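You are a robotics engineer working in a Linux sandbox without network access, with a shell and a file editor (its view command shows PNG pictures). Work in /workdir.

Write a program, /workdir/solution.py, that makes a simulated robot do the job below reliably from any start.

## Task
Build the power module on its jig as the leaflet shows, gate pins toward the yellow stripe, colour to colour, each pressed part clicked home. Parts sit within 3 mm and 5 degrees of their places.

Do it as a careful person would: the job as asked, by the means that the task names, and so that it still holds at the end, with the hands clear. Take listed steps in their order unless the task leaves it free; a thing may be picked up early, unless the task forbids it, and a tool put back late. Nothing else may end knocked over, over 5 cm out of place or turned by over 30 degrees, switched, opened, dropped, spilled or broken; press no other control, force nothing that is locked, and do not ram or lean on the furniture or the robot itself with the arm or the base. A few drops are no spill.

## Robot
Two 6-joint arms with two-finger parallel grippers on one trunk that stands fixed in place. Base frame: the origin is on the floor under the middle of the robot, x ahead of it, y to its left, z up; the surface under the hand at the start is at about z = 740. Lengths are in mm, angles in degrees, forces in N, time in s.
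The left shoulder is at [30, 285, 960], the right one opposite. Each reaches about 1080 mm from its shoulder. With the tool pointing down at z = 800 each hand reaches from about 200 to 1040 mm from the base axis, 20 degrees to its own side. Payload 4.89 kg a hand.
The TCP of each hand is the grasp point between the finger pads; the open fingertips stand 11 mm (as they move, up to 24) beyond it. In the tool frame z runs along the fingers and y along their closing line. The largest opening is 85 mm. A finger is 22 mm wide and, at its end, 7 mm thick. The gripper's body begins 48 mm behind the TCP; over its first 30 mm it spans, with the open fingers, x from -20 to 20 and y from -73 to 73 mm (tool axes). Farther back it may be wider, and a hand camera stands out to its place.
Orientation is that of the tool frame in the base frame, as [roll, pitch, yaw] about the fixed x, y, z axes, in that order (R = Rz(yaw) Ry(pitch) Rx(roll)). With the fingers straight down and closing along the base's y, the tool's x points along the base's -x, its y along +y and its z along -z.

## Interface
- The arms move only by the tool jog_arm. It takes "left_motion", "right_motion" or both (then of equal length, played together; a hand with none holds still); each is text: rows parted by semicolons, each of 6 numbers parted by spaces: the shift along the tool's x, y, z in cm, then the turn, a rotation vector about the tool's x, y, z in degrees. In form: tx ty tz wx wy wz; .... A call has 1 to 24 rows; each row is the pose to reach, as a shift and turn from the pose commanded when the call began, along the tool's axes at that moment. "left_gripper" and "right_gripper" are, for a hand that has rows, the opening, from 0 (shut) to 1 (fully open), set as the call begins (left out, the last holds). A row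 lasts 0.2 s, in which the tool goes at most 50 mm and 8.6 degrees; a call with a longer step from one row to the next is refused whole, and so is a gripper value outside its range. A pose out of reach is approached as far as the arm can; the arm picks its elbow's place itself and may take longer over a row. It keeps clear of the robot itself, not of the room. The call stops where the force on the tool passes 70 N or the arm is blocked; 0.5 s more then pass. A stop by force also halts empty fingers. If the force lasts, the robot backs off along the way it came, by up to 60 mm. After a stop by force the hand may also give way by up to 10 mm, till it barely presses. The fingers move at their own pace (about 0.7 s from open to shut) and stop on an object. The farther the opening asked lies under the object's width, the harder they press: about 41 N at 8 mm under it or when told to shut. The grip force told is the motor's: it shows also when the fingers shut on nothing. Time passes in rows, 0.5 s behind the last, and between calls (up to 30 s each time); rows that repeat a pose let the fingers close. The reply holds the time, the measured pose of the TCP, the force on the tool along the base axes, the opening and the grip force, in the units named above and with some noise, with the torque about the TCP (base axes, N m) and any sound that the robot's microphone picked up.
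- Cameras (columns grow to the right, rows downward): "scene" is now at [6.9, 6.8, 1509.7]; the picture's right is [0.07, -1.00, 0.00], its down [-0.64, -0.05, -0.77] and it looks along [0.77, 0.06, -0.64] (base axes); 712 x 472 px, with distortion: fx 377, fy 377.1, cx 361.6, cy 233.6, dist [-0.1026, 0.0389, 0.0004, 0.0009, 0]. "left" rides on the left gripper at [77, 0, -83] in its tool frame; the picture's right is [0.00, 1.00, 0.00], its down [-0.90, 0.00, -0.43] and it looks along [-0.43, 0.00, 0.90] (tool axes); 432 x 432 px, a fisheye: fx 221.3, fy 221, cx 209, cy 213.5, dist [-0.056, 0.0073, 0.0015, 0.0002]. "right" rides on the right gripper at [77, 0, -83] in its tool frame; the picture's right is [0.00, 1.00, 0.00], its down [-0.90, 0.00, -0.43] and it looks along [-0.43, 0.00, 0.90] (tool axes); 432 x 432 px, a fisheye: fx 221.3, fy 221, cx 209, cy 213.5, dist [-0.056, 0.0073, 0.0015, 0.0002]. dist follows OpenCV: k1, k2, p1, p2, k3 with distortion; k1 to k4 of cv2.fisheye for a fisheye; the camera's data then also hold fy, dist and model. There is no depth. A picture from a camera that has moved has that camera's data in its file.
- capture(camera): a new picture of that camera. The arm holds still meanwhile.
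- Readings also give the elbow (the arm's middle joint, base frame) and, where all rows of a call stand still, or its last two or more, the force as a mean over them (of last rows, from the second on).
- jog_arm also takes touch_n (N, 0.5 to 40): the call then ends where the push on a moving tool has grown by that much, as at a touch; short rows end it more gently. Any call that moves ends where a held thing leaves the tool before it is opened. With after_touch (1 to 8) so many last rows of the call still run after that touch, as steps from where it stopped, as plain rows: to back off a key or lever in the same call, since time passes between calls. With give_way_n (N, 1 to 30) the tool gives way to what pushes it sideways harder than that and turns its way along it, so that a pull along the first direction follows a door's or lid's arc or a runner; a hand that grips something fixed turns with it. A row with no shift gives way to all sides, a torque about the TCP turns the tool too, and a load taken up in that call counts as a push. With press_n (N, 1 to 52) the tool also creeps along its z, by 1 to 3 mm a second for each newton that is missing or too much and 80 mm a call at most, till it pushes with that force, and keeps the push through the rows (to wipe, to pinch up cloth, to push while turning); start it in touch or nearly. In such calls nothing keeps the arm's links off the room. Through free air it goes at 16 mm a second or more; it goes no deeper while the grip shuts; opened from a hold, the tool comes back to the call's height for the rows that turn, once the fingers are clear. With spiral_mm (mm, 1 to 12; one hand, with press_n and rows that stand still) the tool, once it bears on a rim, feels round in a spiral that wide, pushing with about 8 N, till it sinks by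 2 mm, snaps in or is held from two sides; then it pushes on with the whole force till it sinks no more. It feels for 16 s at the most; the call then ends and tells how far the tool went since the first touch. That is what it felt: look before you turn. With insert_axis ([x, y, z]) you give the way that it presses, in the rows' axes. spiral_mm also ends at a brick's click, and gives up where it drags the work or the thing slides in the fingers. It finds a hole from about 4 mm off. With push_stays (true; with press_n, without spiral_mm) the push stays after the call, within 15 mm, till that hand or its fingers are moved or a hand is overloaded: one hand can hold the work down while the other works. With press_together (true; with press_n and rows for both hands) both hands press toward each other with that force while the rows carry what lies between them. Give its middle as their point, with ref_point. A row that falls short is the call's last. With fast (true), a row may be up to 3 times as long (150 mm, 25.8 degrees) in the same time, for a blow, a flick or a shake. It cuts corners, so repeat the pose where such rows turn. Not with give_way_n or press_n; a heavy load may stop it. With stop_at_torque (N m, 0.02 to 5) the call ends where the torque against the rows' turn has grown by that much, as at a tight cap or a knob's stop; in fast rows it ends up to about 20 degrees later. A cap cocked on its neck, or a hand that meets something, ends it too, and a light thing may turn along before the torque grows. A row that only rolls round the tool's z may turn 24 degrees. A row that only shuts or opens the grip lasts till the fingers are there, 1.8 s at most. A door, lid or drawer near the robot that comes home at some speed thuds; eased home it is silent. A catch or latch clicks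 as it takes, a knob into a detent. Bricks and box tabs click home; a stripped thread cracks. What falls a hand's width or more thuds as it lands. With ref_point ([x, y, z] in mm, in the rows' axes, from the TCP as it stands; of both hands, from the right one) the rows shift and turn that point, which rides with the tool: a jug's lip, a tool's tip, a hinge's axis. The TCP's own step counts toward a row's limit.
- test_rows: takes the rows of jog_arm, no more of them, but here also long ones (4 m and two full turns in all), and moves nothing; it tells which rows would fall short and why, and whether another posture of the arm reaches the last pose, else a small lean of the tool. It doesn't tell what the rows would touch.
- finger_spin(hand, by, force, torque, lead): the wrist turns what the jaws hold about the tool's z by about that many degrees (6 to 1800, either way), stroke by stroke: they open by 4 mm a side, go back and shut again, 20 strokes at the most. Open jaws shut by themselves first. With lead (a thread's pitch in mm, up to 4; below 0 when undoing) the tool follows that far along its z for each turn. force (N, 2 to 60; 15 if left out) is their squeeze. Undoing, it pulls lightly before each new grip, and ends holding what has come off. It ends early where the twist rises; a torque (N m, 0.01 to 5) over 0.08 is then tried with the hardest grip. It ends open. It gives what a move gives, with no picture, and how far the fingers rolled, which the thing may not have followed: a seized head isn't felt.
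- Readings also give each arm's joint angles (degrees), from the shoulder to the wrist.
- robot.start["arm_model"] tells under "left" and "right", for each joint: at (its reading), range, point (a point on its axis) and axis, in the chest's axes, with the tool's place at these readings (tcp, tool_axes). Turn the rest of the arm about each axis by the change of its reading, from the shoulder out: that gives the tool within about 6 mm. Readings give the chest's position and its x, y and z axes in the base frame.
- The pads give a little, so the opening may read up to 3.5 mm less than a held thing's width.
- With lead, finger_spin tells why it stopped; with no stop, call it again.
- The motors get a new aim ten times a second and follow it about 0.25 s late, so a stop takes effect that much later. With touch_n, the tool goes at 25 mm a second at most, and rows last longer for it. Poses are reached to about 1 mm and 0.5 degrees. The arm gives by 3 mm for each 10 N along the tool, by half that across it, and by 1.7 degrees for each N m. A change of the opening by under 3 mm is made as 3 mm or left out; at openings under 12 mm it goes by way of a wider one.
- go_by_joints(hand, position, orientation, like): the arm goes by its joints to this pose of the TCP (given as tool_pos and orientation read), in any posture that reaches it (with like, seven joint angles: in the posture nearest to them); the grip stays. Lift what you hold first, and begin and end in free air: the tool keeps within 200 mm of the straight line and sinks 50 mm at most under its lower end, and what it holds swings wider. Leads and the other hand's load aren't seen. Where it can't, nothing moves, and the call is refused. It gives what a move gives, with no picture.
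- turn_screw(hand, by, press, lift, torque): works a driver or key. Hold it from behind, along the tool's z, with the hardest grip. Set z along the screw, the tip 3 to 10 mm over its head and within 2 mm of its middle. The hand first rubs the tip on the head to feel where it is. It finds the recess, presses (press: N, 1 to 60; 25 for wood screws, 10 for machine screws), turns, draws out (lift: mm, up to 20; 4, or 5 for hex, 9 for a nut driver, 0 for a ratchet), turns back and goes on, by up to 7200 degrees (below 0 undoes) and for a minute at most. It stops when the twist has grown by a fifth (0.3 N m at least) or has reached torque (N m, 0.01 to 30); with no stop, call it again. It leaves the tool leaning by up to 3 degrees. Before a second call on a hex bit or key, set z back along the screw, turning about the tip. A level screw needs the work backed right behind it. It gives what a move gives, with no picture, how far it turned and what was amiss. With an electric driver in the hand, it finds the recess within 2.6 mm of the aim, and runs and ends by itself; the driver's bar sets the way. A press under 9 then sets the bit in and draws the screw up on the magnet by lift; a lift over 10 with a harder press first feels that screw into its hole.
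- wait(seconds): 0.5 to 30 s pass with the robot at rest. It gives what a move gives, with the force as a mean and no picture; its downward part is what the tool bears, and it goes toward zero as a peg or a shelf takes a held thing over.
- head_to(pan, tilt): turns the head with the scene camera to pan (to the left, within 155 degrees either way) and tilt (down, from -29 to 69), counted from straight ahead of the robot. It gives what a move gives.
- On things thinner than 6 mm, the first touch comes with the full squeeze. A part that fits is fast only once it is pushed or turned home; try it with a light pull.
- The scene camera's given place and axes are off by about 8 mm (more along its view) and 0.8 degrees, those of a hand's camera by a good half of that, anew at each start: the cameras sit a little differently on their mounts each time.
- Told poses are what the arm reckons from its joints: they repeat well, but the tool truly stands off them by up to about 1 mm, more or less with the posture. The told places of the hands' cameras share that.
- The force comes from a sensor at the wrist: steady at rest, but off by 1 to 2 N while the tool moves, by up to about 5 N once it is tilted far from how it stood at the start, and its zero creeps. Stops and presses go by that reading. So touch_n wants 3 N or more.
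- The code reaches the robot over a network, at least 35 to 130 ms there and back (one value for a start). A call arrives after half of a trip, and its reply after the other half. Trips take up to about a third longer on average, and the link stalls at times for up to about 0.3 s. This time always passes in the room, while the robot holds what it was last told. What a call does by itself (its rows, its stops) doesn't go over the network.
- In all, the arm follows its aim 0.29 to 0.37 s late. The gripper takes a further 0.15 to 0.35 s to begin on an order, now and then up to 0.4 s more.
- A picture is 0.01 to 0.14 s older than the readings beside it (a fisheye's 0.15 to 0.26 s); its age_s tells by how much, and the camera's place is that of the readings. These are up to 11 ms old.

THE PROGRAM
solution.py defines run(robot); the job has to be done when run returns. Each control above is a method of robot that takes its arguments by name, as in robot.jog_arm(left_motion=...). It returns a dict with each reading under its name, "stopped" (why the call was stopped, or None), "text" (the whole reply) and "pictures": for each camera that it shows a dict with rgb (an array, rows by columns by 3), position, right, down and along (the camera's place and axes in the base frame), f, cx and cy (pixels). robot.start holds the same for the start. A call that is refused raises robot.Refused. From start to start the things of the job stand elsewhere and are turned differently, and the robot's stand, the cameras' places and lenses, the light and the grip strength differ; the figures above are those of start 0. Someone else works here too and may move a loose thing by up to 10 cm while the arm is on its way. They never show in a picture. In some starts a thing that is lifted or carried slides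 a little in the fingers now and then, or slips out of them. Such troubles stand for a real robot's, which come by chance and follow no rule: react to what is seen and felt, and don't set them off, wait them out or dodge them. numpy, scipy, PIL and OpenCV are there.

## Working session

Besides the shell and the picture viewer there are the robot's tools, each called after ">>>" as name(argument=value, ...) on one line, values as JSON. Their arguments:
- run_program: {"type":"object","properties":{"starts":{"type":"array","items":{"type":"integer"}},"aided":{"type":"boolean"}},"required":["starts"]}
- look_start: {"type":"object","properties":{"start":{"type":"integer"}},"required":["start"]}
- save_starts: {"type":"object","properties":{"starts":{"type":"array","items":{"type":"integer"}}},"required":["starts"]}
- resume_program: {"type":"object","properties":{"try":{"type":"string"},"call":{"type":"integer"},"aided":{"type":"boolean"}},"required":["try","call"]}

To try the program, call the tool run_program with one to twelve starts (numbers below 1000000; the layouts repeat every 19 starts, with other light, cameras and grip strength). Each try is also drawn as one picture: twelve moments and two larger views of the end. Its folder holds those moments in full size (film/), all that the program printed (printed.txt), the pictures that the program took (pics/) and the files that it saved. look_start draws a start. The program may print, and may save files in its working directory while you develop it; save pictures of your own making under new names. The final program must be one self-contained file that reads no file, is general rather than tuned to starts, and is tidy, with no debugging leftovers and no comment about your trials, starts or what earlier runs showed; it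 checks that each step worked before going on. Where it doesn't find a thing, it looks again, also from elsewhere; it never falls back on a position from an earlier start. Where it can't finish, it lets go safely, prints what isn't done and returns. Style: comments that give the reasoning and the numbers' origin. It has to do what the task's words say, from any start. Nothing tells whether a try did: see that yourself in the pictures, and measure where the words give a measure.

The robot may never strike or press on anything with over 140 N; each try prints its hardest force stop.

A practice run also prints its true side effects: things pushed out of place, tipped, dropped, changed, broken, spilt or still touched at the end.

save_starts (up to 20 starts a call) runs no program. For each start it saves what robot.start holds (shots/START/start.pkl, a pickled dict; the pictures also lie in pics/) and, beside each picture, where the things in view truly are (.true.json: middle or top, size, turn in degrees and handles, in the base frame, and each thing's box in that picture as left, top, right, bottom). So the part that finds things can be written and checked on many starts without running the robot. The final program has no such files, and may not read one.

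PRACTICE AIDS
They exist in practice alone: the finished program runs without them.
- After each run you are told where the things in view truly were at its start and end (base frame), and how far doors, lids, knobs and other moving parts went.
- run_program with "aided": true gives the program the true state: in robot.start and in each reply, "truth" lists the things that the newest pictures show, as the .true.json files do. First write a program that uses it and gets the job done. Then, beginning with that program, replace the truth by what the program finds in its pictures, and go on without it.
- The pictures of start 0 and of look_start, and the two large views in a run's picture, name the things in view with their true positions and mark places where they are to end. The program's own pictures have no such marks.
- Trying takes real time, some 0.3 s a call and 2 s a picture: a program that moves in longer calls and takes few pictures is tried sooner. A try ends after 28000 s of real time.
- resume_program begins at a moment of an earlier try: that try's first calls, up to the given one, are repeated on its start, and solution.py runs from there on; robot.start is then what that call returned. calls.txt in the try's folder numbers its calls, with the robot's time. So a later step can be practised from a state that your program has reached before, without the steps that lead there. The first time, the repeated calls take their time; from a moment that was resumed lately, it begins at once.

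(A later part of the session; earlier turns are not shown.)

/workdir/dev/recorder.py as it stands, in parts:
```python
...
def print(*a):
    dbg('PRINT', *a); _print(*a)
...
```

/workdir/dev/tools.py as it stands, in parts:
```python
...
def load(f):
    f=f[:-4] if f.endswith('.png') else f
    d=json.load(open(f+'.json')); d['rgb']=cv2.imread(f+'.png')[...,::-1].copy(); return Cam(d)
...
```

```bash
cd /workdir; python3 - <<'E'
import json,glob
L=[l.split() for l in open('runs/049_start137/calls.txt')]
caps=[(int(l[0]),float(l[1])) for l in L if l[3]=='capture']
fs=sorted(glob.glob('runs/049_start137/pics/*.json'))
print(len(caps),len(fs), set(l[3] for l in L))
print(' | '.join('%s%s %d,%d,%d'%(f.split('/')[-1][:3],f.split('_')[-1][0],*json.load(open(f))['position']) for f in fs))
print([c[0] for c in caps])
E
sed -n 955,1075p /tmp/final_049.py
```

```text
130 133 {'jog_arm', 'capture'}
000l 452,181,1114 | 000r 496,-204,1086 | 000s 3,1,1503 | 004l 734,50,1025 | 006l 734,300,1025 | 008l 734,550,1024 | 011l 954,550,1025 | 014l 955,300,1025 | 016l 918,65,1030 | 020r 735,-449,1024 | 023r 735,-200,1025 | 025r 954,-199,1024 | 028r 954,-450,1025 | 031r 793,-127,933 | 033r 784,29,933 | 036r 705,-104,923 | 038r 821,-47,927 | 041r 793,-128,933 | 043r 783,29,934 | 046r 704,-103,923 | 048r 902,-75,933 | 054l 865,23,932 | 056l 710,18,923 | 059l 737,-69,932 | 061l 709,17,923 | 064l 800,32,932 | 066l 710,18,924 | 069l 820,-50,927 | 071l 737,-70,934 | 075l 903,234,920 | 077l 910,317,892 | 087l 821,-128,884 | 102l 775,248,921 | 105l 810,173,888 | 112l 820,-127,892 | 127l 640,93,899 | 129l 674,70,925 | 144l 682,83,899 | 146l 707,-7,894 | 152l 836,-36,906 | 172r 891,13,894 | 175r 812,56,872 | 189r 699,-18,896 | 193r 682,-6,926 | 206r 701,-13,896 | 209r 701,60,894 | 215r 805,-63,906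 | 229l 745,-121,899 | 233r 755,-136,897 | 236l 671,-117,892 | 249l 678,-8,900 | 251l 682,-26,925 | 265l 676,-5,898 | 269l 706,-89,894 | 275l 804,-37,905 | 287l 858,126,900 | 289l 799,125,893 | 298l 762,132,991 | 302r 779,162,899 | 304r 788,143,926 | 316r 763,128,896 | 319r 760,203,895 | 326r 836,-63,907 | 339r 680,-107,897 | 341r 745,-151,895 | 348r 835,-86,913 | 361l 721,413,899 | 363l 663,418,893 | 370l 836,-123,913 | 383r 656,200,897 | 385r 731,181,894 | 393r 835,-15,914 | 406r 844,-248,897 | 408r 877,-175,895 | 416r 824,-61,906 | 429r 759,-301,897 | 431r 779,-377,894 | 439r 825,-39,907 | 453r 655,-470,896 | 457r 715,-582,816 | 470r 710,-337,896 | 472r 644,-380,894 | 479r 796,-85,907 | 492l 728,-83,900 | 495l 666,-77,894 | 507l 688,-63,900 | 509l 709,-62,925 | 522l 681,-67,899 | 524l 696,0,894 | 531l 798,-127,905 | 543r 768,-258,897 | 545r 689,-255,895 | 554r 771,-260,994 | 556r 766,-258,896 | 558r 685,-249,895 | 570r 757,-244,896 | 574r 823,-353,815 | 587r 758,-241,897 | 589r 692,-282,894 | 596r 797,-15,905 | 610r 934,-336,924 | 612r 959,-386,893 | 620r 826,-107,915 | 633r 931,-473,894 | 635r 855,-483,893 | 647r 762,-230,896 | 652r 778,-262,923 | 664r 759,-229,896 | 666r 682,-231,895 | 673r 834,-85,922 | 686l 858,-62,902 | 688l 916,-83,925 | 701r 697,-74,896 | 703r 632,-113,894 | 709r 835,26,923 | 721r 839,-393,895 | 725r 759,-498,815 | 733r 785,-300,995 | 735r 752,-201,936 | 737r 786,-301,960 | 739r 785,-403,934 | 741r 757,-209,912 | 743r 789,-297,934 | 745r 787,-389,911 | 761r 761,-241,896 | 763r 696,-133,832 | 776r 757,-233,896 | 778r 720,-298,895 | 785r 836,-14,922 | 798l 657,-228,919 | 800l 615,-161,893 | 806l 798,-127,916 | 818r 816,-51,953
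[3, 5, 7, 9, 11, 13, 16, 18, 20, 22, 24, 26, 28, 30, 32, 34, 36, 38, 42, 44, 46, 48, 50, 52, 54, 56, 59, 61, 69, 82, 85, 91, 103, 105, 118, 120, 126, 144, 146, 159, 163, 175, 177, 183, 196, 199, 202, 214, 216, 229, 232, 238, 249, 251, 260, 263, 265, 277, 279, 286, 298, 300, 307, 319, 321, 328, 340, 342, 350, 362, 364, 372, 384, 386, 394, 407, 411, 423, 425, 432, 445, 447, 459, 461, 473, 475, 482, 494, 496, 504, 506, 508, 520, 524, 536, 538, 545, 559, 561, 568, 581, 583, 595, 599, 611, 613, 620, 632, 634, 647, 649, 655, 666, 670, 678, 680, 682, 684, 686, 688, 690, 705, 707, 720, 722, 729, 741, 743, 749, 761]
            turned = share ** timing if timing >= 1 else 1 - (1 - share) ** (1 / timing)
            poses = np.tile(np.eye(4), (len(share), 1, 1))
            poses[:, :3, 3] = start[:3, 3] + share * (goal[:3, 3] - start[:3, 3])
            poses[:, :3, :3] = self.orientation(ends[0] + turned * (ends[1] - ends[0]))
            poses = self.drawn_in(poses)
            if all(angle_between(a, b) < ROW_TURN and distance(a, b) < ROW_LENGTH
                   for a, b in zip(poses[::4], poses[4::4])):
                return poses

    # Moves

    def jog(self, poses, opening=None, **options):
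        """One call of jog_arm."""
        start, steps = self.T, [inverse(self.aim) @ T for T in poses]
        options[self.side + '_motion'] = '; '.join(
            ' '.join('%.4f' % value for value in (*step[:3, 3] / 10, *rotation_vector(step))) for step in steps)
        if opening is not None:
            options[self.side + '_gripper'] = min(1.0, max(0.0, opening / WIDEST))
        try:
            reply = self.robot.jog_arm(**options)
        except self.robot.Refused as refusal:
            raise Setback('a move was refused: %s' % refusal) from None
        self.read(reply)
        # The commanded pose is not told.  The arm stops up to half a millimetre beside it, anew at each move, so
        # only a third of what is amiss is taken over; all of it after a stop or a press, which reset that pose.
        amiss = inverse(poses[-1]) @ self.T
        share = 1 if reply['stopped'] or 'press_n' in options or distance(poses[-1], self.T) > 2.5 else 1 / 3
        self.aim = poses[-1] @ shift(*share * amiss[:3, 3]) @ turn(rotation_vector(amiss), share)
        self.holds = bool(self.load) and self.opening > 1 and 'left the tool' not in str(reply['stopped'])
        if self.load and not self.holds:        # the hand went on for some tenths of a second after the part fell
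            way = (self.T - start)[:3, 3]
            self.load.T = inverse(self.T) @ shift(*-unit(way) * min(50, np.linalg.norm(way))) @ self.T @ self.load.T
            raise Setback('the %s slipped out of the fingers' % self.load.shape.name)
        return reply

    def follow(self, poses, opening=None):
        """Move through free air."""
        for rows in in_lots(poses, ROW_COUNT):
            reply = self.jog(rows, opening)
            if reply['stopped'] or 'out of reach' in reply['text']:
                raise Setback('the %s arm stopped on its way: %s' % (self.side, reply['stopped'] or 'out of reach'))

    def go(self, goal, opening=None, rest=0):
        """Move straight to a pose, and stay there for `rest` rows."""
        poses = self.path(self.aim, goal)
        self.follow([*poses[4::4], *[poses[-1]] * rest], opening)

    def rise(self, height):
        """Straight up, till the TCP is at least this high over the bench."""
        if self.T[2, 3] < BENCH_Z + height - 2:
            self.go(raised(self.aim, BENCH_Z + height - self.T[2, 3]))

    def feel(self, goal, pace=5.0, force=TOUCH):
        """Move to a nearby pose by `pace` mm a row; tells whether something was touched on the way."""
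        start, count = self.aim, math.ceil(distance(self.aim, goal) / pace + 1e-6)
        change = np.r_[goal[:3, 3] - start[:3, 3], rotation_vector(goal @ inverse(start))]
        poses = [nudged(start, change * min(1, row / count), start[:3, 3]) for row in range(1, count + 2)]
        return any(self.jog(rows, touch_n=force)['stopped'] for rows in in_lots(poses, ROW_COUNT))

    def approach(self, near, goal, pace):
        """Feel the way to a goal, from `near` on at a slower pace."""
        return self.feel(near) or self.feel(goal, pace)

    def grip(self, opening):
        self.jog([self.aim], opening)

    def route(self, start, goal, obstacles, openings):
        """The lowest way across that is clear, as the poses between going straight up and straight down."""
        leeway = min(0, self.posture(start[None])[1][0] - 2)        # an arm that stands at a limit may leave it
        for height in BENCH_Z + np.arange(70, 330, 12):
            ends = [raised(T, max(0, height - T[2, 3])) for T in (start, goal)]
            for timing in (1, 2, 0.5):
                poses = self.path(*ends, timing)
                gap, lowest = self.room(poses, obstacles, openings, self.load, leeway)
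                if gap.min() > 8 and lowest.min() > TRAVEL_HEIGHT:
                    return poses
                if gap.min() >= 0:
                    break           # it is within reach, so only more height can help
        return None

    def travel(self, goal, obstacles, opening=None):
        """Go up, across and down.  The opening changes on the way across."""
        openings = (self.opening, self.opening if opening is None else opening)
        poses = self.route(self.T, goal, obstacles, openings)
        if poses is None:
            raise Setback('the %s arm has no clear way' % self.side)
        if distance(self.T, poses[0]) > 2:
            self.go(poses[0])
        if distance(poses[-1], goal) > 2:
            self.follow(poses[4::4], opening)
            self.go(goal, rest=1)
        else:
            self.follow([*poses[4::4], poses[-1], poses[-1]], opening)

    # Pictures

    def photograph(self):
        """A picture and the opening.  The camera's told pose has less noise than the tool's, so it replaces it."""
        picture = self.robot.capture(camera=self.side)['pictures'][self.side]
        self.mounts.append(inverse(self.T) @ told_pose(picture))
        mean = np.mean(self.mounts, 0)
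        self.mount = pose(Rotation.from_matrix(mean[:3, :3]).as_matrix(), mean[:3, 3])
        self.T = told_pose(picture) @ inverse(self.mount)
        return picture, self.opening

    def view(self, picture, opening):
        told = told_pose(picture)
        return View(picture, told @ self.mount_error, told @ inverse(self.mount), opening)

    def toward_shoulder(self, point, degrees, bearing=0.0):
        """The turn that tips the vertical at a point toward the shoulder, or `bearing` beside it."""
        return turn(apply(turn(Z, bearing), unit(np.cross(Z, self.shoulder - point))), degrees)

    def sight_poses(self, point, reach, slant, bearing=0.0, pitch=0.0):
        """Tool poses, all round the line of sight, that put the camera `reach` away from a point.

        The line is `slant` off the vertical, toward the shoulder or `bearing` beside it.  The fingers are parallel
        to it, or turned by `pitch` about their closing line, which brings the point nearer to the picture's middle.
        """
        line = self.toward_shoulder(point, slant, bearing)
        poses = np.array([line @ turn(Z, yaw) @ POINTING_DOWN @ turn(Y, pitch) for yaw in range(0, 360, 15)])
```

```bash
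cd /workdir; cat > solution.py <<'E'
def run(robot):
    s = robot.start
    print(s['stopped'], s['time'])
    for h in ('left', 'right'):
        print(h, s[h + '_tool_pos'], s[h + '_orientation'], s[h + '_force'], s[h + '_opening'])
E
awk '{d=$2-p; p=$2; printf "%s:%.1f%s ", $1, d, ($4=="capture"?"c":"")}' runs/049_start137/calls.txt | cut -c1-7000
```

```text
1:3.1 2:2.6 3:0.1c 4:2.3 5:0.1c 6:2.4 7:0.1c 8:3.1 9:0.1c 10:2.4 11:0.1c 12:2.3 13:0.1c 14:4.2 15:2.7 16:0.2c 17:2.3 18:0.1c 19:3.1 20:0.2c 21:2.3 22:0.1c 23:5.1 24:0.1c 25:2.5 26:0.2c 27:3.5 28:0.1c 29:2.6 30:0.1c 31:3.7 32:0.1c 33:3.2 34:0.1c 35:2.9 36:0.2c 37:3.5 38:0.1c 39:11.6 40:5.6 41:1.1 42:0.1c 43:2.8 44:0.1c 45:2.4 46:0.1c 47:3.9 48:0.1c 49:2.6 50:0.1c 51:2.8 52:0.1c 53:2.3 54:0.1c 55:3.2 56:0.1c 57:33.0 58:2.1 59:0.1c 60:2.3 61:0.1c 62:2.5 63:1.9 64:2.0 65:0.9 66:5.6 67:0.9 68:1.2 69:0.1c 70:1.0 71:3.0 72:18.7 73:1.7 74:1.1 75:1.6 76:1.1 77:2.7 78:2.3 79:0.9 80:1.0 81:2.9 82:0.1c 83:3.0 84:1.1 85:0.1c 86:2.7 87:1.9 88:2.2 89:2.0 90:2.5 91:0.1c 92:1.2 93:4.8 94:15.4 95:1.3 96:1.1 97:1.6 98:1.1 99:2.4 100:2.4 101:0.9 102:3.0 103:0.1c 104:4.1 105:0.1c 106:2.7 107:1.9 108:1.4 109:1.1 110:4.0 111:1.1 112:2.5 113:2.7 114:1.4 115:1.1 116:5.7 117:0.9 118:0.1c 119:2.3 120:0.1c 121:2.3 122:1.9 123:1.6 124:1.1 125:1.9 126:0.2c 127:1.1 128:3.8 129:3.0 130:1.7 131:1.0 132:1.5 133:1.1 134:2.2 135:2.3 136:1.1 137:1.1 138:2.1 139:2.3 140:1.0 141:0.9 142:5.0 143:4.3 144:0.1c 145:3.8 146:0.1c 147:2.4 148:2.0 149:1.5 150:1.2 151:5.8 152:0.9 153:1.1 154:2.6 155:2.7 156:1.3 157:1.2 158:2.0 159:0.1c 160:1.5 161:2.2 162:1.1 163:0.2c 164:2.6 165:2.0 166:1.5 167:1.2 168:5.7 169:1.2 170:2.5 171:3.1 172:1.3 173:1.1 174:2.6 175:0.1c 176:3.0 177:0.1c 178:2.1 179:1.9 180:1.5 181:1.2 182:1.9 183:0.1c 184:1.1 185:3.6 186:5.3 187:1.3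 188:1.0 189:1.5 190:1.1 191:2.2 192:2.4 193:0.9 194:4.8 195:5.1 196:0.1c 197:6.5 198:5.2 199:0.1c 200:7.1 201:4.9 202:0.2c 203:2.4 204:2.0 205:1.5 206:1.2 207:2.1 208:1.2 209:2.5 210:2.8 211:1.3 212:1.2 213:2.8 214:0.2c 215:3.4 216:0.1c 217:2.7 218:1.9 219:1.6 220:1.1 221:5.6 222:1.1 223:2.5 224:2.9 225:1.3 226:1.1 227:5.8 228:0.9 229:0.1c 230:6.1 231:2.6 232:0.1c 233:2.1 234:1.9 235:1.6 236:1.1 237:1.8 238:0.1c 239:1.1 240:4.2 241:2.0 242:1.0 243:1.5 244:1.1 245:2.5 246:2.3 247:1.1 248:3.7 249:0.1c 250:2.6 251:0.1c 252:2.4 253:2.0 254:1.5 255:1.1 256:2.6 257:0.4 258:0.9 259:1.8 260:0.1c 261:3.9 262:4.8 263:0.1c 264:2.9 265:0.1c 266:2.6 267:1.9 268:1.4 269:1.1 270:4.0 271:1.1 272:2.5 273:3.0 274:1.7 275:1.2 276:4.2 277:0.1c 278:2.1 279:0.1c 280:2.1 281:1.9 282:1.6 283:1.1 284:2.2 285:1.1 286:0.1c 287:1.1 288:4.4 289:1.4 290:1.0 291:1.5 292:1.1 293:2.1 294:2.4 295:0.9 296:5.6 297:2.3 298:0.1c 299:2.2 300:0.2c 301:1.9 302:1.9 303:1.5 304:1.2 305:2.1 306:1.2 307:0.1c 308:1.1 309:4.3 310:1.3 311:0.9 312:1.6 313:1.1 314:2.5 315:2.3 316:0.9 317:4.4 318:2.9 319:0.1c 320:2.0 321:0.2c 322:1.9 323:2.0 324:1.5 325:1.2 326:3.5 327:1.1 328:0.2c 329:1.0 330:4.6 331:1.4 332:0.9 333:1.6 334:1.1 335:2.5 336:2.3 337:0.9 338:4.6 339:5.5 340:0.1c 341:2.0 342:0.1c 343:2.0 344:1.9 345:1.1 346:1.3 347:5.5 348:2.9 349:1.2 350:0.1c 351:1.1 352:2.5 353:7.5 354:2.0 355:0.9 356:1.5 357:1.2 358:2.5 359:2.4 360:0.9 361:2.5 362:0.1c 363:2.0 364:0.1c 365:2.0 366:2.0 367:1.3 368:1.2 369:5.6 370:1.5 371:1.2 372:0.1c 373:1.0 374:2.6 375:3.3 376:1.3 377:1.0 378:1.5 379:1.3 380:2.2 381:2.4 382:1.1 383:2.4 384:0.1c 385:2.4 386:0.1c 387:2.1 388:1.9 389:1.5 390:1.2 391:5.6 392:1.1 393:1.1 394:0.1c 395:1.2 396:2.4 397:5.8 398:1.3 399:1.0 400:1.5 401:1.1 402:2.1 403:2.3 404:1.1 405:5.8 406:1.2 407:0.1c 408:1.5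 409:2.4 410:1.1 411:0.1c 412:2.6 413:2.0 414:1.3 415:1.2 416:5.5 417:1.1 418:2.6 419:2.7 420:1.9 421:1.2 422:3.6 423:0.1c 424:1.9 425:0.1c 426:2.1 427:1.9 428:1.4 429:1.1 430:2.4 431:1.1 432:0.1c 433:1.1 434:3.6 435:1.3 436:0.9 437:3.8 438:1.1 439:2.2 440:2.3 441:1.1 442:6.3 443:1.1 444:5.0 445:0.1c 446:3.8 447:0.1c 448:2.5 449:1.9 450:1.5 451:1.2 452:1.4 453:1.1 454:2.5 455:2.9 456:1.3 457:1.1 458:2.5 459:0.1c 460:4.0 461:0.1c 462:2.7 463:1.9 464:1.4 465:1.2 466:3.9 467:1.1 468:2.6 469:3.0 470:1.3 471:1.2 472:4.0 473:0.1c 474:1.8 475:0.1c 476:2.1 477:1.9 478:1.4 479:1.2 480:5.5 481:1.1 482:0.1c 483:1.1 484:3.7 485:1.3 486:1.0 487:3.7 488:1.2 489:2.5 490:2.4 491:1.1 492:5.0 493:3.6 494:0.1c 495:2.5 496:0.1c 497:2.7 498:1.9 499:1.5 500:1.2 501:1.4 502:1.0 503:1.7 504:0.1c 505:3.9 506:0.2c 507:2.6 508:0.1c 509:2.5 510:1.9 511:1.3 512:1.2 513:2.1 514:1.2 515:2.5 516:2.8 517:1.7 518:1.2 519:5.8 520:0.1c 521:1.5 522:2.1 523:1.1 524:0.2c 525:2.4 526:1.9 527:1.6 528:1.1 529:5.6 530:1.1 531:2.5 532:2.7 533:1.3 534:1.2 535:3.6 536:0.1c 537:1.8 538:0.1c 539:2.0 540:2.0 541:1.3 542:1.2 543:3.9 544:1.2 545:0.2c 546:1.1 547:2.4 548:3.0 549:1.8 550:1.0 551:3.7 552:1.1 553:2.4 554:2.4 555:0.9 556:1.0 557:3.6 558:1.1 559:0.1c 560:2.6 561:0.1c 562:2.1 563:1.9 564:2.2 565:1.1 566:2.2 567:1.1 568:0.1c 569:1.5 570:5.1 571:1.8 572:1.0 573:1.5 574:1.1 575:2.3 576:2.3 577:1.1 578:1.8 579:2.5 580:1.2 581:0.1c 582:4.0 583:0.1c 584:2.4 585:2.1 586:1.3 587:1.2 588:2.5 589:1.1 590:2.6 591:2.9 592:1.3 593:1.2 594:1.9 595:0.1c 596:1.6 597:2.4 598:1.1 599:0.1c 600:2.7 601:1.9 602:1.5 603:1.2 604:3.7 605:1.2 606:2.5 607:2.8 608:2.0 609:1.2 610:3.8 611:0.2c 612:2.3 613:0.1c 614:2.4 615:1.9 616:1.4 617:1.2 618:3.1 619:1.2 620:0.1c 621:1.1 622:4.2 623:1.3 624:1.0 625:1.5 626:1.2 627:2.3 628:2.3 629:1.1 630:4.7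 631:4.8 632:0.1c 633:3.7 634:0.2c 635:2.4 636:1.9 637:1.4 638:1.3 639:5.1 640:1.2 641:2.5 642:2.9 643:1.3 644:1.2 645:4.7 646:4.3 647:0.1c 648:2.2 649:0.2c 650:2.2 651:2.0 652:1.5 653:1.2 654:4.3 655:0.3c 656:1.1 657:4.0 658:1.8 659:0.9 660:1.6 661:1.1 662:2.3 663:2.3 664:1.1 665:3.4 666:0.1c 667:1.5 668:5.4 669:1.1 670:0.1c 671:2.7 672:1.9 673:1.5 674:1.2 675:5.6 676:0.9 677:2.8 678:0.1c 679:2.7 680:0.1c 681:2.4 682:0.1c 683:2.0 684:0.1c 685:14.3 686:0.1c 687:2.3 688:0.2c 689:2.3 690:0.1c 691:11.3 692:2.2 693:1.1 694:2.3 695:2.0 696:1.5 697:1.2 698:4.4 699:1.1 700:2.5 701:2.7 702:1.3 703:1.1 704:3.3 705:0.1c 706:2.9 707:0.1c 708:2.6 709:2.0 710:1.3 711:1.2 712:5.6 713:1.3 714:1.1 715:2.6 716:2.7 717:1.3 718:1.2 719:3.6 720:0.1c 721:2.5 722:0.1c 723:2.2 724:2.0 725:1.3 726:1.2 727:4.8 728:1.1 729:0.1c 730:1.2 731:4.0 732:1.3 733:1.0 734:1.5 735:1.2 736:2.3 737:2.4 738:1.3 739:4.1 740:5.6 741:0.1c 742:3.5 743:0.1c 744:2.4 745:2.0 746:1.3 747:1.2 748:5.1 749:0.1c 750:1.2 751:3.2 752:1.3 753:1.0 754:1.9 755:1.2 756:2.2 757:2.3 758:1.1 759:4.6 760:4.3 761:0.1c 762:5.0 
```

>>> resume_program(try="049_start137", call=297)

```text
start 137: the program ran to its end; ended at 625 s after 0 calls; force stops 1, the hardest at 70 N; side effects: none; picture: runs/051_start137/film.png
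truly, at the start (base frame, mm): module baseplate middle [903.0, 242.0, 754.0], turned -96.0 degrees; case frame middle [776.0, 243.0, 749.0], turned -64.0 degrees; die substrate middle [654.0, 203.0, 758.0], turned 173.0 degrees; die substrate middle [739.0, 417.0, 758.0], turned 170.0 degrees; die substrate middle [682.0, -105.0, 758.0], turned -44.0 degrees; corner bushing middle [757.0, -134.0, 747.0], turned -12.0 degrees; corner bushing middle [656.0, 80.0, 747.0], turned 61.0 degrees; gate pin header middle [770.0, -261.0, 743.0], turned 85.0 degrees; gate pin header middle [658.0, -470.0, 743.0], turned 27.0 degrees; gate pin header middle [744.0, -92.0, 743.0], turned 168.0 degrees; red supply terminal middle [842.0, -247.0, 759.0], turned -116.0 degrees; blue supply terminal middle [762.0, -301.0, 759.0], turned -76.0 degrees; module lid middle [937.0, -335.0, 755.0], turned -66.0 degrees; orange lug cover middle [931.0, -475.0, 745.0], turned 97.0 degrees; green lug cover middle [918.0, -104.0, 745.0], turned -176.0 degrees; yellow lug cover middle [837.0, -393.0, 745.0], turned -36.0 degrees
truly, at the end (base frame, mm): module baseplate middle [820.0, -50.0, 760.0], turned 90.0 degrees; case frame middle [820.0, -50.0, 770.0], turned -90.0 degrees; die substrate middle [654.0, 203.0, 758.0], turned 173.0 degrees; die substrate middle [739.0, 417.0, 758.0], turned 170.0 degrees; die substrate middle [682.0, -105.0, 758.0], turned -44.0 degrees; corner bushing middle [805.0, 38.0, 772.0], turned 118.0 degrees; corner bushing middle [837.0, 37.0, 772.0], turned -7.0 degrees; corner bushing middle [804.0, -138.0, 772.0], turned 57.0 degrees; gate pin header middle [770.0, -261.0, 743.0], turned 85.0 degrees; gate pin header middle [658.0, -470.0, 743.0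], turned 27.0 degrees; gate pin header middle [744.0, -92.0, 743.0], turned 168.0 degrees; red supply terminal middle [842.0, -247.0, 759.0], turned -116.0 degrees; blue supply terminal middle [762.0, -301.0, 759.0], turned -76.0 degrees; module lid middle [937.0, -335.0, 755.0], turned -66.0 degrees; orange lug cover middle [931.0, -475.0, 745.0], turned 97.0 degrees; yellow lug cover middle [837.0, -393.0, 745.0], turned -36.0 degrees
None 624.9
left [519.5, 619.4, 960.1] [179.8, 0.0, -179.7] [1.5, 0.4, 0.6] 20.1
right [626.8, -52.1, 814.9] [180.0, -0.2, -45.1] [0.6, -0.2, 0.2] 13.9
```

>>> resume_program(try="049_start137", call=101)

```text
start 137: the program ran to its end; ended at 240 s after 0 calls; force stops 1, the hardest at 70 N; side effects: none; picture: runs/052_start137/film.png
truly, at the start (base frame, mm): module baseplate middle [903.0, 242.0, 754.0], turned -96.0 degrees; case frame middle [776.0, 243.0, 749.0], turned -64.0 degrees; die substrate middle [654.0, 203.0, 758.0], turned 173.0 degrees; die substrate middle [739.0, 417.0, 758.0], turned 170.0 degrees; die substrate middle [682.0, -105.0, 758.0], turned -44.0 degrees; corner bushing middle [757.0, -134.0, 747.0], turned -12.0 degrees; corner bushing middle [656.0, 80.0, 747.0], turned 61.0 degrees; gate pin header middle [770.0, -261.0, 743.0], turned 85.0 degrees; gate pin header middle [658.0, -470.0, 743.0], turned 27.0 degrees; gate pin header middle [744.0, -92.0, 743.0], turned 168.0 degrees; red supply terminal middle [842.0, -247.0, 759.0], turned -116.0 degrees; blue supply terminal middle [762.0, -301.0, 759.0], turned -76.0 degrees; module lid middle [937.0, -335.0, 755.0], turned -66.0 degrees; orange lug cover middle [931.0, -475.0, 745.0], turned 97.0 degrees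; green lug cover middle [918.0, -104.0, 745.0], turned -176.0 degrees; yellow lug cover middle [837.0, -393.0, 745.0], turned -36.0 degrees
truly, at the end (base frame, mm): module baseplate middle [820.0, -50.0, 760.0], turned 90.0 degrees; case frame middle [821.0, -50.0, 770.0], turned -90.0 degrees; die substrate middle [654.0, 203.0, 758.0], turned 173.0 degrees; die substrate middle [739.0, 417.0, 758.0], turned 170.0 degrees; die substrate middle [682.0, -105.0, 758.0], turned -44.0 degrees; corner bushing middle [757.0, -134.0, 747.0], turned -12.0 degrees; corner bushing middle [656.0, 80.0, 747.0], turned 61.0 degrees; corner bushing middle [873.0, 119.0, 747.0], turned 84.0 degrees; gate pin header middle [770.0, -261.0, 743.0], turned 85.0 degrees; gate pin header middle [658.0, -470.0, 743.0], turned 27.0 degrees; gate pin header middle [744.0, -92.0, 743.0], turned 168.0 degrees; red supply terminal middle [842.0, -247.0, 759.0], turned -116.0 degrees; blue supply terminal middle [762.0, -301.0, 759.0], turned -76.0 degrees; module lid middle [937.0, -335.0, 755.0], turned -66.0 degrees; orange lug cover middle [931.0, -475.0, 745.0], turned 97.0 degrees; green lug cover middle [918.0, -104.0, 745.0], turned -176.0 degrees
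None 239.7
left [803.8, -50.7, 839.6] [-180.0, 0.2, -90.0] [0.7, -0.3, 0.0] 0.0
right [519.5, -619.1, 961.1] [-179.8, -0.2, -180.0] [0.4, -0.5, 0.2] 20.4
```

```bash
cd /workdir; sed -n 1965,2148p /tmp/final_049.py
```

```text
        held = Body(hand.load.shape, hand.T @ hand.load.T)
        T, quality = max((fit(held, [view], self.scene.bodies, (5, 1, 8, 1, 5, 2), hand.T[:3, :3], reaches)
                          for reaches in ((2.5, 1.5), (8, 4, 2.5, 1.5))),
                         key=lambda found: found[1] - distance(found[0], held.T) / 100)
        if quality < 0.5:
            raise Setback('the %s is not in the fingers as it was taken' % held.shape.name)
        hand.load.T = inverse(hand.T) @ T

    def insert(self, move, seat):
        """Bring the held part into its seat, with a light push only."""
        hand, scene, kind = move.hand, self.scene, seat.kind
        clicks = hand.clicks
        for _ in range(2):
            hand.travel(raised(move.target, seat.entry + 9) @ inverse(hand.load.T), scene.obstacles())
            view = self.look(hand)
            if kind.plate:
                self.locate_load(hand, view)
            move.target = self.locate_module(view, [Body(kind, hand.T @ hand.load.T)]) @ move.target
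            goal = move.target @ inverse(hand.load.T)
            hand.go(raised(goal, seat.entry + 8))
            hand.feel(raised(goal, -5), 1.5)
            if hand.T[2, 3] - goal[2, 3] > seat.slack:
                hand.jog([hand.aim] * 3, press_n=9, spiral_mm=3)
            if -3.5 < hand.T[2, 3] - goal[2, 3] < seat.slack or hand.clicks > clicks:
                return
        scene.misses.append(self.source @ move.grasp)
        raise Setback('the %s does not go into its seat' % kind.name)

    def press_home(self, hand, seat, clicks):
        """Push on the placed part with shut fingertips, since it would slide between the pads; tells if it is home."""
        place, goals, leans = self.placed.T, [], []
        yaws = (90, 270) if seat.kind is HEADER else ANY_TURN       # the fingers' flat side passes beside its pins
        for angle, yaw, lean in itertools.product(seat.kind.turns[:2], yaws, range(0, 19, 3)):
            T = place @ turn(Z, angle) @ shift(*seat.top) @ turn(Z, yaw) @ POINTING_DOWN
            tipped = rotation_vector(hand.toward_shoulder(T[:3, 3], lean))
            goals.append(nudged(T, np.r_[0, 0, 0, tipped], T[:3, 3]) @ shift(0, 0, -fingertip(0)))
            leans.append(lean)
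        goals = np.array(goals)
        gap = hand.room(goals, self.scene.obstacles(without=self.placed), (0,))[0]
        # Under load the fingertips creep away from the shoulder: they press on the near side, to creep onto the part.
        reach = np.linalg.norm(goals[:, :3, 3] - hand.shoulder, axis=1)
        cost = hand.effort(goals) + 40 * np.array(leans) + 10 * reach - 60 * np.clip(gap, 0, 4) + 9999 * (gap < 0)
        goal = goals[cost.argmin()]
        hand.rise(100)
        hand.go(raised(goal, hand.aim[2, 3] - goal[2, 3]), 0, rest=3)
        for force, aside in ((30, 0), (50, 0.8), (50, -0.8)) if seat.clicks else ((6, 0), (15, 0)):
            aim = shift(*aside * place[:3, 1]) @ goal
            hand.go(raised(aim, 12), rest=1)
            touched = hand.feel(raised(aim, -4), 2)
            if touched and hand.T[2, 3] - goal[2, 3] < seat.slack + 1:
                hand.jog([hand.aim] * 8, press_n=force)
            height = hand.T[2, 3] - goal[2, 3]
            hand.go(raised(hand.aim, 40))       # the press has left the commanded pose up to 27 mm too deep
            if touched and abs(height) < 1.8 and self.clicks >= clicks + seat.clicks:
                return True
        return touched and abs(height) < 1.0        # all the way down under the hardest push, though no click was heard

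    @property
    def clicks(self):
        return sum(hand.clicks for hand in self.hands)

    def recover(self):
        """Get back to empty hands, high over the bench.  A part that is still held is set down again."""
        for hand in self.hands:
            if hand.load and hand.holds:
                self.set_down(self.move, self.move.target if self.source is None else self.source)
            elif hand.load:
                self.scene.hints.append(apply(hand.T @ hand.load.T, hand.load.shape.middle))
                hand.load = None
            hand.rise(90)

    def find(self, kind):
        """Clear up what was lost or doubted, and return the parts of a kind that may be taken next."""
        scene = self.scene
        for part in [body for body in scene.loose if any(math.dist(body.middle, place) < 10 for place in scene.doubts)]:
            scene.doubts = [place for place in scene.doubts if math.dist(part.middle, place) >= 10]
            scene.loose.remove(part)
            self.survey(part.shape, part.middle, 45, hunches=[part.T])
            if scene.missing(part.shape):
                scene.hints.append(part.middle)
        if scene.missing(kind):
            self.search(kind)
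        parts = [body for body in scene.loose if body.shape is kind]
        return [body for body in parts if body.askew] or parts      # a fallen one may be in the way of the others

    def advance(self, seat):
        """One move toward filling a seat; returns the hand that is to press the part, if it is in."""
        scene, parts, view = self.scene, self.find(seat.kind), None
        if parts[0].askew and seat.holds(parts[0].T, scene.module[0].T):    # it fell right into its place
            hand, place = self.nearer_hand(parts[0].middle), scene.module[0].T @ seat.offset
            self.hover(hand, place[:3, 3], 200)
            place = self.locate_module(self.look(hand)) @ place
            scene.loose.remove(parts[0])
            return self.settle(hand, Body(seat.kind, place))
        part, move = self.plan(parts, seat)
        for _ in range(0 if part.surveyed else 2):
            hand = move.hand
            part, view = self.inspect(part, move)
            part, move = self.plan([part], seat)
            if move.hand is hand:
                break
        if not move.grip:
            return self.push(part, move)
        self.move = move
        self.pick(part, move, view)
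        if not move.final:
            return self.set_down(move, move.target)
        self.insert(move, seat)
        move.hand.load = None
        move.hand.grip(opening_for(move.grip, 2.5))
        return self.settle(move.hand, Body(seat.kind, move.target))

    def settle(self, hand, part):
        self.placed = part
        self.scene.module.append(part)
        return hand

    def fit_part(self, seat):
        """Fill a seat.  A part may need four moves; the other rounds are for mishaps."""
        clicks, hand = self.clicks, None
        for _ in range(16):
            try:
                self.recover()
                hand = hand or self.advance(seat)
                if hand and self.press_home(hand, seat, clicks):
                    return
                if hand:
                    hand = None
                    self.scene.loose.append(self.scene.module.pop())
                    self.doubt(self.placed, 'the %s is not home')
            except Setback as setback:
                print(setback)
        raise DeadEnd('the %s could not be fitted' % seat.kind.name)

    def begin(self):
        for stagger in (0, 70, -70):
            try:
                return self.get_bearings(stagger)
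            except Setback as setback:
                print(setback)
                self.recover()
        raise DeadEnd('the jig was not found')

    def review(self):
        """A last look at the module: the names of the parts in plain sight that do not show as they should."""
        module, hand = self.scene.module, self.nearer_hand(self.scene.module[0].middle)
        self.hover(hand, module[0].middle, 220)
        view = self.look(hand)
        self.locate_module(view)
        return [part.shape.name for part in module[1:] if Edges(view, part, module, 2.5).expected > 30
                and fit(part, [view], module, HELD_FAST, reaches=(2.5,))[1] < 0.3]

    def withdraw(self):
        """Leave the work with empty hands.  A part that cannot be put back is lowered till it rests on something."""
        with contextlib.suppress(Setback):
            self.recover()
        for hand in self.hands:
            with contextlib.suppress(Setback):
                if hand.load:
                    hand.load = None
                    hand.feel(raised(hand.aim, BENCH_Z - hand.T[2, 3]))
                    hand.grip(hand.opening + 8)
                hand.rise(130)
                self.park(hand)


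def backed(T, height):
    """A tool pose raised, but along the pads' faces if they are not upright."""
    return shift(*height * unit(Z - T[:3, 1] * T[2, 1])) @ T


def run(robot):
    builder, to_do = Builder(robot), list(SEATS)
    try:
        builder.begin()
        while to_do:
            builder.fit_part(to_do[0])
            to_do.pop(0)
        amiss = builder.review()
        print('The module is built.' if not amiss else 'Fitted, but not seen in place: ' + ', '.join(amiss))
    except (DeadEnd, Setback) as reason:
        print('Stopped: %s. Not fitted: %s' % (reason, ', '.join(seat.kind.name for seat in to_do) or 'nothing'))
    finally:
        builder.withdraw()
```

>>> resume_program(try="049_start137", call=72)

```text
start 137: the program ran to its end; ended at 177 s after 0 calls; force stops 0; side effects: pm plate is still touched; picture: runs/053_start137/film.png
truly, at the start (base frame, mm): module baseplate middle [903.0, 242.0, 754.0], turned -96.0 degrees; case frame middle [776.0, 243.0, 749.0], turned -64.0 degrees; die substrate middle [654.0, 203.0, 758.0], turned 173.0 degrees; die substrate middle [739.0, 417.0, 758.0], turned 170.0 degrees; die substrate middle [682.0, -105.0, 758.0], turned -44.0 degrees; corner bushing middle [757.0, -134.0, 747.0], turned -12.0 degrees; corner bushing middle [656.0, 80.0, 747.0], turned 61.0 degrees; gate pin header middle [770.0, -261.0, 743.0], turned 85.0 degrees; gate pin header middle [658.0, -470.0, 743.0], turned 27.0 degrees; gate pin header middle [744.0, -92.0, 743.0], turned 168.0 degrees; red supply terminal middle [842.0, -247.0, 759.0], turned -116.0 degrees; blue supply terminal middle [762.0, -301.0, 759.0], turned -76.0 degrees; module lid middle [937.0, -335.0, 755.0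], turned -66.0 degrees; orange lug cover middle [931.0, -475.0, 745.0], turned 97.0 degrees; green lug cover middle [918.0, -104.0, 745.0], turned -176.0 degrees; yellow lug cover middle [837.0, -393.0, 745.0], turned -36.0 degrees
truly, at the end (base frame, mm): module baseplate middle [820.0, -50.0, 761.0], turned 90.0 degrees; case frame middle [776.0, 243.0, 749.0], turned -64.0 degrees; die substrate middle [654.0, 203.0, 758.0], turned 173.0 degrees; die substrate middle [739.0, 417.0, 758.0], turned 170.0 degrees; die substrate middle [682.0, -105.0, 758.0], turned -44.0 degrees; corner bushing middle [757.0, -134.0, 747.0], turned -12.0 degrees; corner bushing middle [656.0, 80.0, 747.0], turned 61.0 degrees; gate pin header middle [770.0, -261.0, 743.0], turned 85.0 degrees; gate pin header middle [658.0, -470.0, 743.0], turned 27.0 degrees; gate pin header middle [744.0, -92.0, 743.0], turned 168.0 degrees; red supply terminal middle [842.0, -247.0, 759.0], turned -116.0 degrees; blue supply terminal middle [762.0, -301.0, 759.0], turned -76.0 degrees; module lid middle [937.0, -335.0, 755.0], turned -66.0 degrees; orange lug cover middle [931.0, -475.0, 745.0], turned 97.0 degrees; green lug cover middle [918.0, -104.0, 745.0], turned -176.0 degrees; yellow lug cover middle [837.0, -393.0, 745.0], turned -36.0 degrees
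None 176.5
left [819.4, -50.0, 771.2] [-179.1, 0.6, -89.0] [12.8, -4.4, 2.4] 52.0
right [519.9, -619.3, 960.8] [-179.8, -0.2, -180.0] [0.0, 0.3, 0.0] 20.4
```

>>> resume_program(try="049_start137", call=94)

```text
start 137: the program ran to its end; ended at 229 s after 0 calls; force stops 1, the hardest at 70 N; side effects: pm frame is still touched; picture: runs/054_start137/film.png
truly, at the start (base frame, mm): module baseplate middle [903.0, 242.0, 754.0], turned -96.0 degrees; case frame middle [776.0, 243.0, 749.0], turned -64.0 degrees; die substrate middle [654.0, 203.0, 758.0], turned 173.0 degrees; die substrate middle [739.0, 417.0, 758.0], turned 170.0 degrees; die substrate middle [682.0, -105.0, 758.0], turned -44.0 degrees; corner bushing middle [757.0, -134.0, 747.0], turned -12.0 degrees; corner bushing middle [656.0, 80.0, 747.0], turned 61.0 degrees; gate pin header middle [770.0, -261.0, 743.0], turned 85.0 degrees; gate pin header middle [658.0, -470.0, 743.0], turned 27.0 degrees; gate pin header middle [744.0, -92.0, 743.0], turned 168.0 degrees; red supply terminal middle [842.0, -247.0, 759.0], turned -116.0 degrees; blue supply terminal middle [762.0, -301.0, 759.0], turned -76.0 degrees; module lid middle [937.0, -335.0, 755.0], turned -66.0 degrees; orange lug cover middle [931.0, -475.0, 745.0], turned 97.0 degrees; green lug cover middle [918.0, -104.0, 745.0], turned -176.0 degrees; yellow lug cover middle [837.0, -393.0, 745.0], turned -36.0 degrees
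truly, at the end (base frame, mm): module baseplate middle [820.0, -50.0, 760.0], turned 90.0 degrees; case frame middle [821.0, -50.0, 770.0], turned -90.0 degrees; die substrate middle [654.0, 203.0, 758.0], turned 173.0 degrees; die substrate middle [682.0, -105.0, 758.0], turned -44.0 degrees; corner bushing middle [757.0, -134.0, 747.0], turned -12.0 degrees; corner bushing middle [656.0, 80.0, 747.0], turned 61.0 degrees; gate pin header middle [770.0, -261.0, 743.0], turned 85.0 degrees; gate pin header middle [658.0, -470.0, 743.0], turned 27.0 degrees; gate pin header middle [744.0, -92.0, 743.0], turned 168.0 degrees; red supply terminal middle [842.0, -247.0, 759.0], turned -116.0 degrees; blue supply terminal middle [762.0, -301.0, 759.0], turned -76.0 degrees; module lid middle [937.0, -335.0, 755.0], turned -66.0 degrees; orange lug cover middle [931.0, -475.0, 745.0], turned 97.0 degrees; green lug cover middle [918.0, -104.0, 745.0], turned -176.0 degrees; yellow lug cover middle [837.0, -393.0, 745.0], turned -36.0 degrees; shorting bar middle [659.0, -224.0, 746.0], turned -56.0 degrees
stopped in row 3 (left hand): the force on the tool passed its limit at 70 N (the readings are from after the stop); the commanded pose is now the measured one 228.9
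left [820.7, -49.9, 781.4] [-179.6, -0.1, -90.1] [-1.3, 0.9, 3.3] 58.8
right [519.4, -619.2, 961.1] [-179.8, -0.2, -180.0] [0.5, -0.4, -0.1] 20.4
```

>>> resume_program(try="049_start137", call=93)

```text
start 137: the program ran to its end; ended at 214 s after 0 calls; force stops 0; side effects: pm frame is still touched; picture: runs/055_start137/film.png
truly, at the start (base frame, mm): module baseplate middle [903.0, 242.0, 754.0], turned -96.0 degrees; case frame middle [776.0, 243.0, 749.0], turned -64.0 degrees; die substrate middle [654.0, 203.0, 758.0], turned 173.0 degrees; die substrate middle [739.0, 417.0, 758.0], turned 170.0 degrees; die substrate middle [682.0, -105.0, 758.0], turned -44.0 degrees; corner bushing middle [757.0, -134.0, 747.0], turned -12.0 degrees; corner bushing middle [656.0, 80.0, 747.0], turned 61.0 degrees; gate pin header middle [770.0, -261.0, 743.0], turned 85.0 degrees; gate pin header middle [658.0, -470.0, 743.0], turned 27.0 degrees; gate pin header middle [744.0, -92.0, 743.0], turned 168.0 degrees; red supply terminal middle [842.0, -247.0, 759.0], turned -116.0 degrees; blue supply terminal middle [762.0, -301.0, 759.0], turned -76.0 degrees; module lid middle [937.0, -335.0, 755.0], turned -66.0 degrees; orange lug cover middle [931.0, -475.0, 745.0], turned 97.0 degrees; green lug cover middle [918.0, -104.0, 745.0], turned -176.0 degrees; yellow lug cover middle [837.0, -393.0, 745.0], turned -36.0 degrees
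truly, at the end (base frame, mm): module baseplate middle [820.0, -50.0, 760.0], turned 90.0 degrees; case frame middle [821.0, -50.0, 771.0], turned -90.0 degrees; die substrate middle [654.0, 203.0, 758.0], turned 173.0 degrees; die substrate middle [682.0, -105.0, 758.0], turned -44.0 degrees; corner bushing middle [757.0, -134.0, 747.0], turned -12.0 degrees; corner bushing middle [656.0, 80.0, 747.0], turned 61.0 degrees; gate pin header middle [770.0, -261.0, 743.0], turned 85.0 degrees; gate pin header middle [658.0, -470.0, 743.0], turned 27.0 degrees; gate pin header middle [744.0, -92.0, 743.0], turned 168.0 degrees; red supply terminal middle [842.0, -247.0, 759.0], turned -116.0 degrees; blue supply terminal middle [762.0, -301.0, 759.0], turned -76.0 degrees; module lid middle [937.0, -335.0, 755.0], turned -66.0 degrees; orange lug cover middle [931.0, -475.0, 745.0], turned 97.0 degrees; green lug cover middle [918.0, -104.0, 745.0], turned -176.0 degrees; yellow lug cover middle [837.0, -393.0, 745.0], turned -36.0 degrees; shorting bar middle [659.0, -224.0, 746.0], turned -56.0 degrees
stopped in row 21 (left hand): the force on the tool changed by as much as was asked; the commanded pose now lies on the row's line, as far along as the tool got 213.5
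left [820.7, -50.9, 782.7] [179.3, 0.1, -89.8] [0.6, 0.0, -0.3] 58.8
right [519.5, -619.1, 961.2] [-179.8, -0.2, -180.0] [0.1, -0.1, -0.4] 20.4
```

```bash
cd /workdir; grep -n "class Seat" -A48 /tmp/final_049.py; grep -n "^TOUCH" /tmp/final_049.py; for d in runs/049_start*; do echo -n "$d: "; awk '{d=$2-p; p=$2; if(pc3 && d>4.5 && $4!="capture") printf "%s:%.1f ", $1, d; pc3=pc2; pc2=pc1; pc1=($4=="capture")}' $d/calls.txt | cut -c1-150; echo; done
```

```text
1414:class Seat:
1415-    """A part's place in the module, in the jig's frame."""
1416-
1417-    def __init__(self, kind, x, y, z, entry, slack, floor, top, clicks=0):
1418-        self.kind, self.offset = kind, shift(x, y, z)
1419-        self.entry = entry          # how far above its place the part can first touch the module
1420-        self.slack = slack          # a part that has sunk to this height is in
1421-        self.floor = floor          # the fingertips stay above this height of the part
1422-        self.top = np.array(top)    # the point of the part that the fingertips push on
1423-        self.clicks = clicks        # how often it clicks as it goes home
1424-
1425-    def holds(self, T, jig):
1426-        """Whether a part at pose T sits in this place, though perhaps not yet pressed home."""
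1427-        offset = inverse(jig @ self.offset) @ T
1428-        turned = 0 if self.kind is BUSHING else min(angle_between(offset, turn(Z, angle)) for angle in self.kind.turns)
1429-        return np.hypot(*offset[:2, 3]) < 2.5 and -3 < offset[2, 3] < self.slack and offset[2, 2] > 0.98 and turned < 3
1430-
1431-
1432-def floor_of(T, spare):
1433-    """The bench as a plane in a part's own frame, `spare` higher: the normal, and the level along it."""
1434-    return (*T[2, :3].round(3), round(BENCH_Z - T[2, 3] + spare, 1))
1435-
1436-
1437-def ways_to_grasp(grip, sloping, askew):
1438-    """Rows of: the turn about the closing line, its slope, and shifts along the faces, back, and toward one pad.
1439-
1440-    A part that lies `askew` may be hemmed in, so that ways off the grid are drawn for it as well.
1441-    """
1442-    slopes_ = (0, -6, 6, -12, 12, -18, 18) if sloping else (0,)
1443-    grid = list(itertools.product(np.arange(-60, 61, 7.5), slopes_, grip.offsets, (0, 4), (0,)))
1444-    random, span = np.random.default_rng(0), np.abs(grip.face).max() + 6
1445-    drawn = random.uniform((-60, -55, -span, 0, -2), (60, 55, span, 12, 2), (6000 * askew, 5))
1446-    return np.vstack([grid, drawn * random.choice((0, 0.4, 1), drawn.shape)])
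1447-
1448-
1449-def rated_grasps(ways, kind, grip, floors, steepest, askew):
1450-    """Those of the `ways` that hold the part, as tool poses in its frame, and their merits.
1451-
1452-    A grasp is the better, the more of the faces it holds, the nearer to their middle, and the less it leans.
1453-    """
1454-    angle, slope, offset, back, aside = ways.T
1455-    normals, levels = floors[:, :3], floors[:, 3]
1456-    down = -unit(normals[0] - grip.line * (normals[0] @ grip.line))
1457-    # The tool's axes as it takes the part, and as it sets it down, when the pads have squared the part.
1458-    taking, setting = (np.c_[np.cross(grip.line, down), grip.line, down]
1459-                       @ Rotation.from_euler('YX', np.c_[angle, tilt], degrees=True).as_matrix()
1460-                       for tilt in (slope, 0 * slope))
1461-    leans = np.degrees(np.arccos(np.clip(-np.c_[taking[..., 2] @ normals[0], setting[..., 2] @ normals[1]], -1, 1)))
1462-    middles = grip.middle + offset[:, None] * taking[..., 0] + aside[:, None] * taking[..., 1]
857:TOUCH = 3.5                     # the force sensor is off by up to 2 N while the tool moves
runs/049_start131: 23:5.6 39:11.5 56:30.9 294:6.6 331:8.7 352:6.6 

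runs/049_start132: 23:5.6 39:11.0 56:20.7 104:14.8 189:4.9 360:6.1 

runs/049_start133: 23:5.4 39:11.8 57:35.1 91:13.7 415:8.6 

runs/049_start134: 23:5.3 39:11.5 57:35.4 322:6.3 490:6.2 

runs/049_start135: 23:5.6 39:12.1 57:28.1 131:6.7 268:14.9 274:17.1 276:5.1 310:6.5 

runs/049_start136: 23:5.8 39:12.1 56:23.0 203:6.1 366:6.1 

runs/049_start137: 23:5.1 39:11.6 57:33.0 72:18.7 94:15.4 186:5.3 353:7.5 397:5.8 685:14.3 691:11.3 

runs/049_start138: 23:5.5 39:11.5 56:19.5 159:8.2 340:8.1 

runs/049_start139: 23:5.8 39:11.8 56:35.4 71:18.0 345:7.4 367:6.1 402:7.3 

runs/049_start142: 23:5.3 39:11.1 56:21.0 233:5.7 335:14.2 341:17.2 351:7.4 446:17.9 
```

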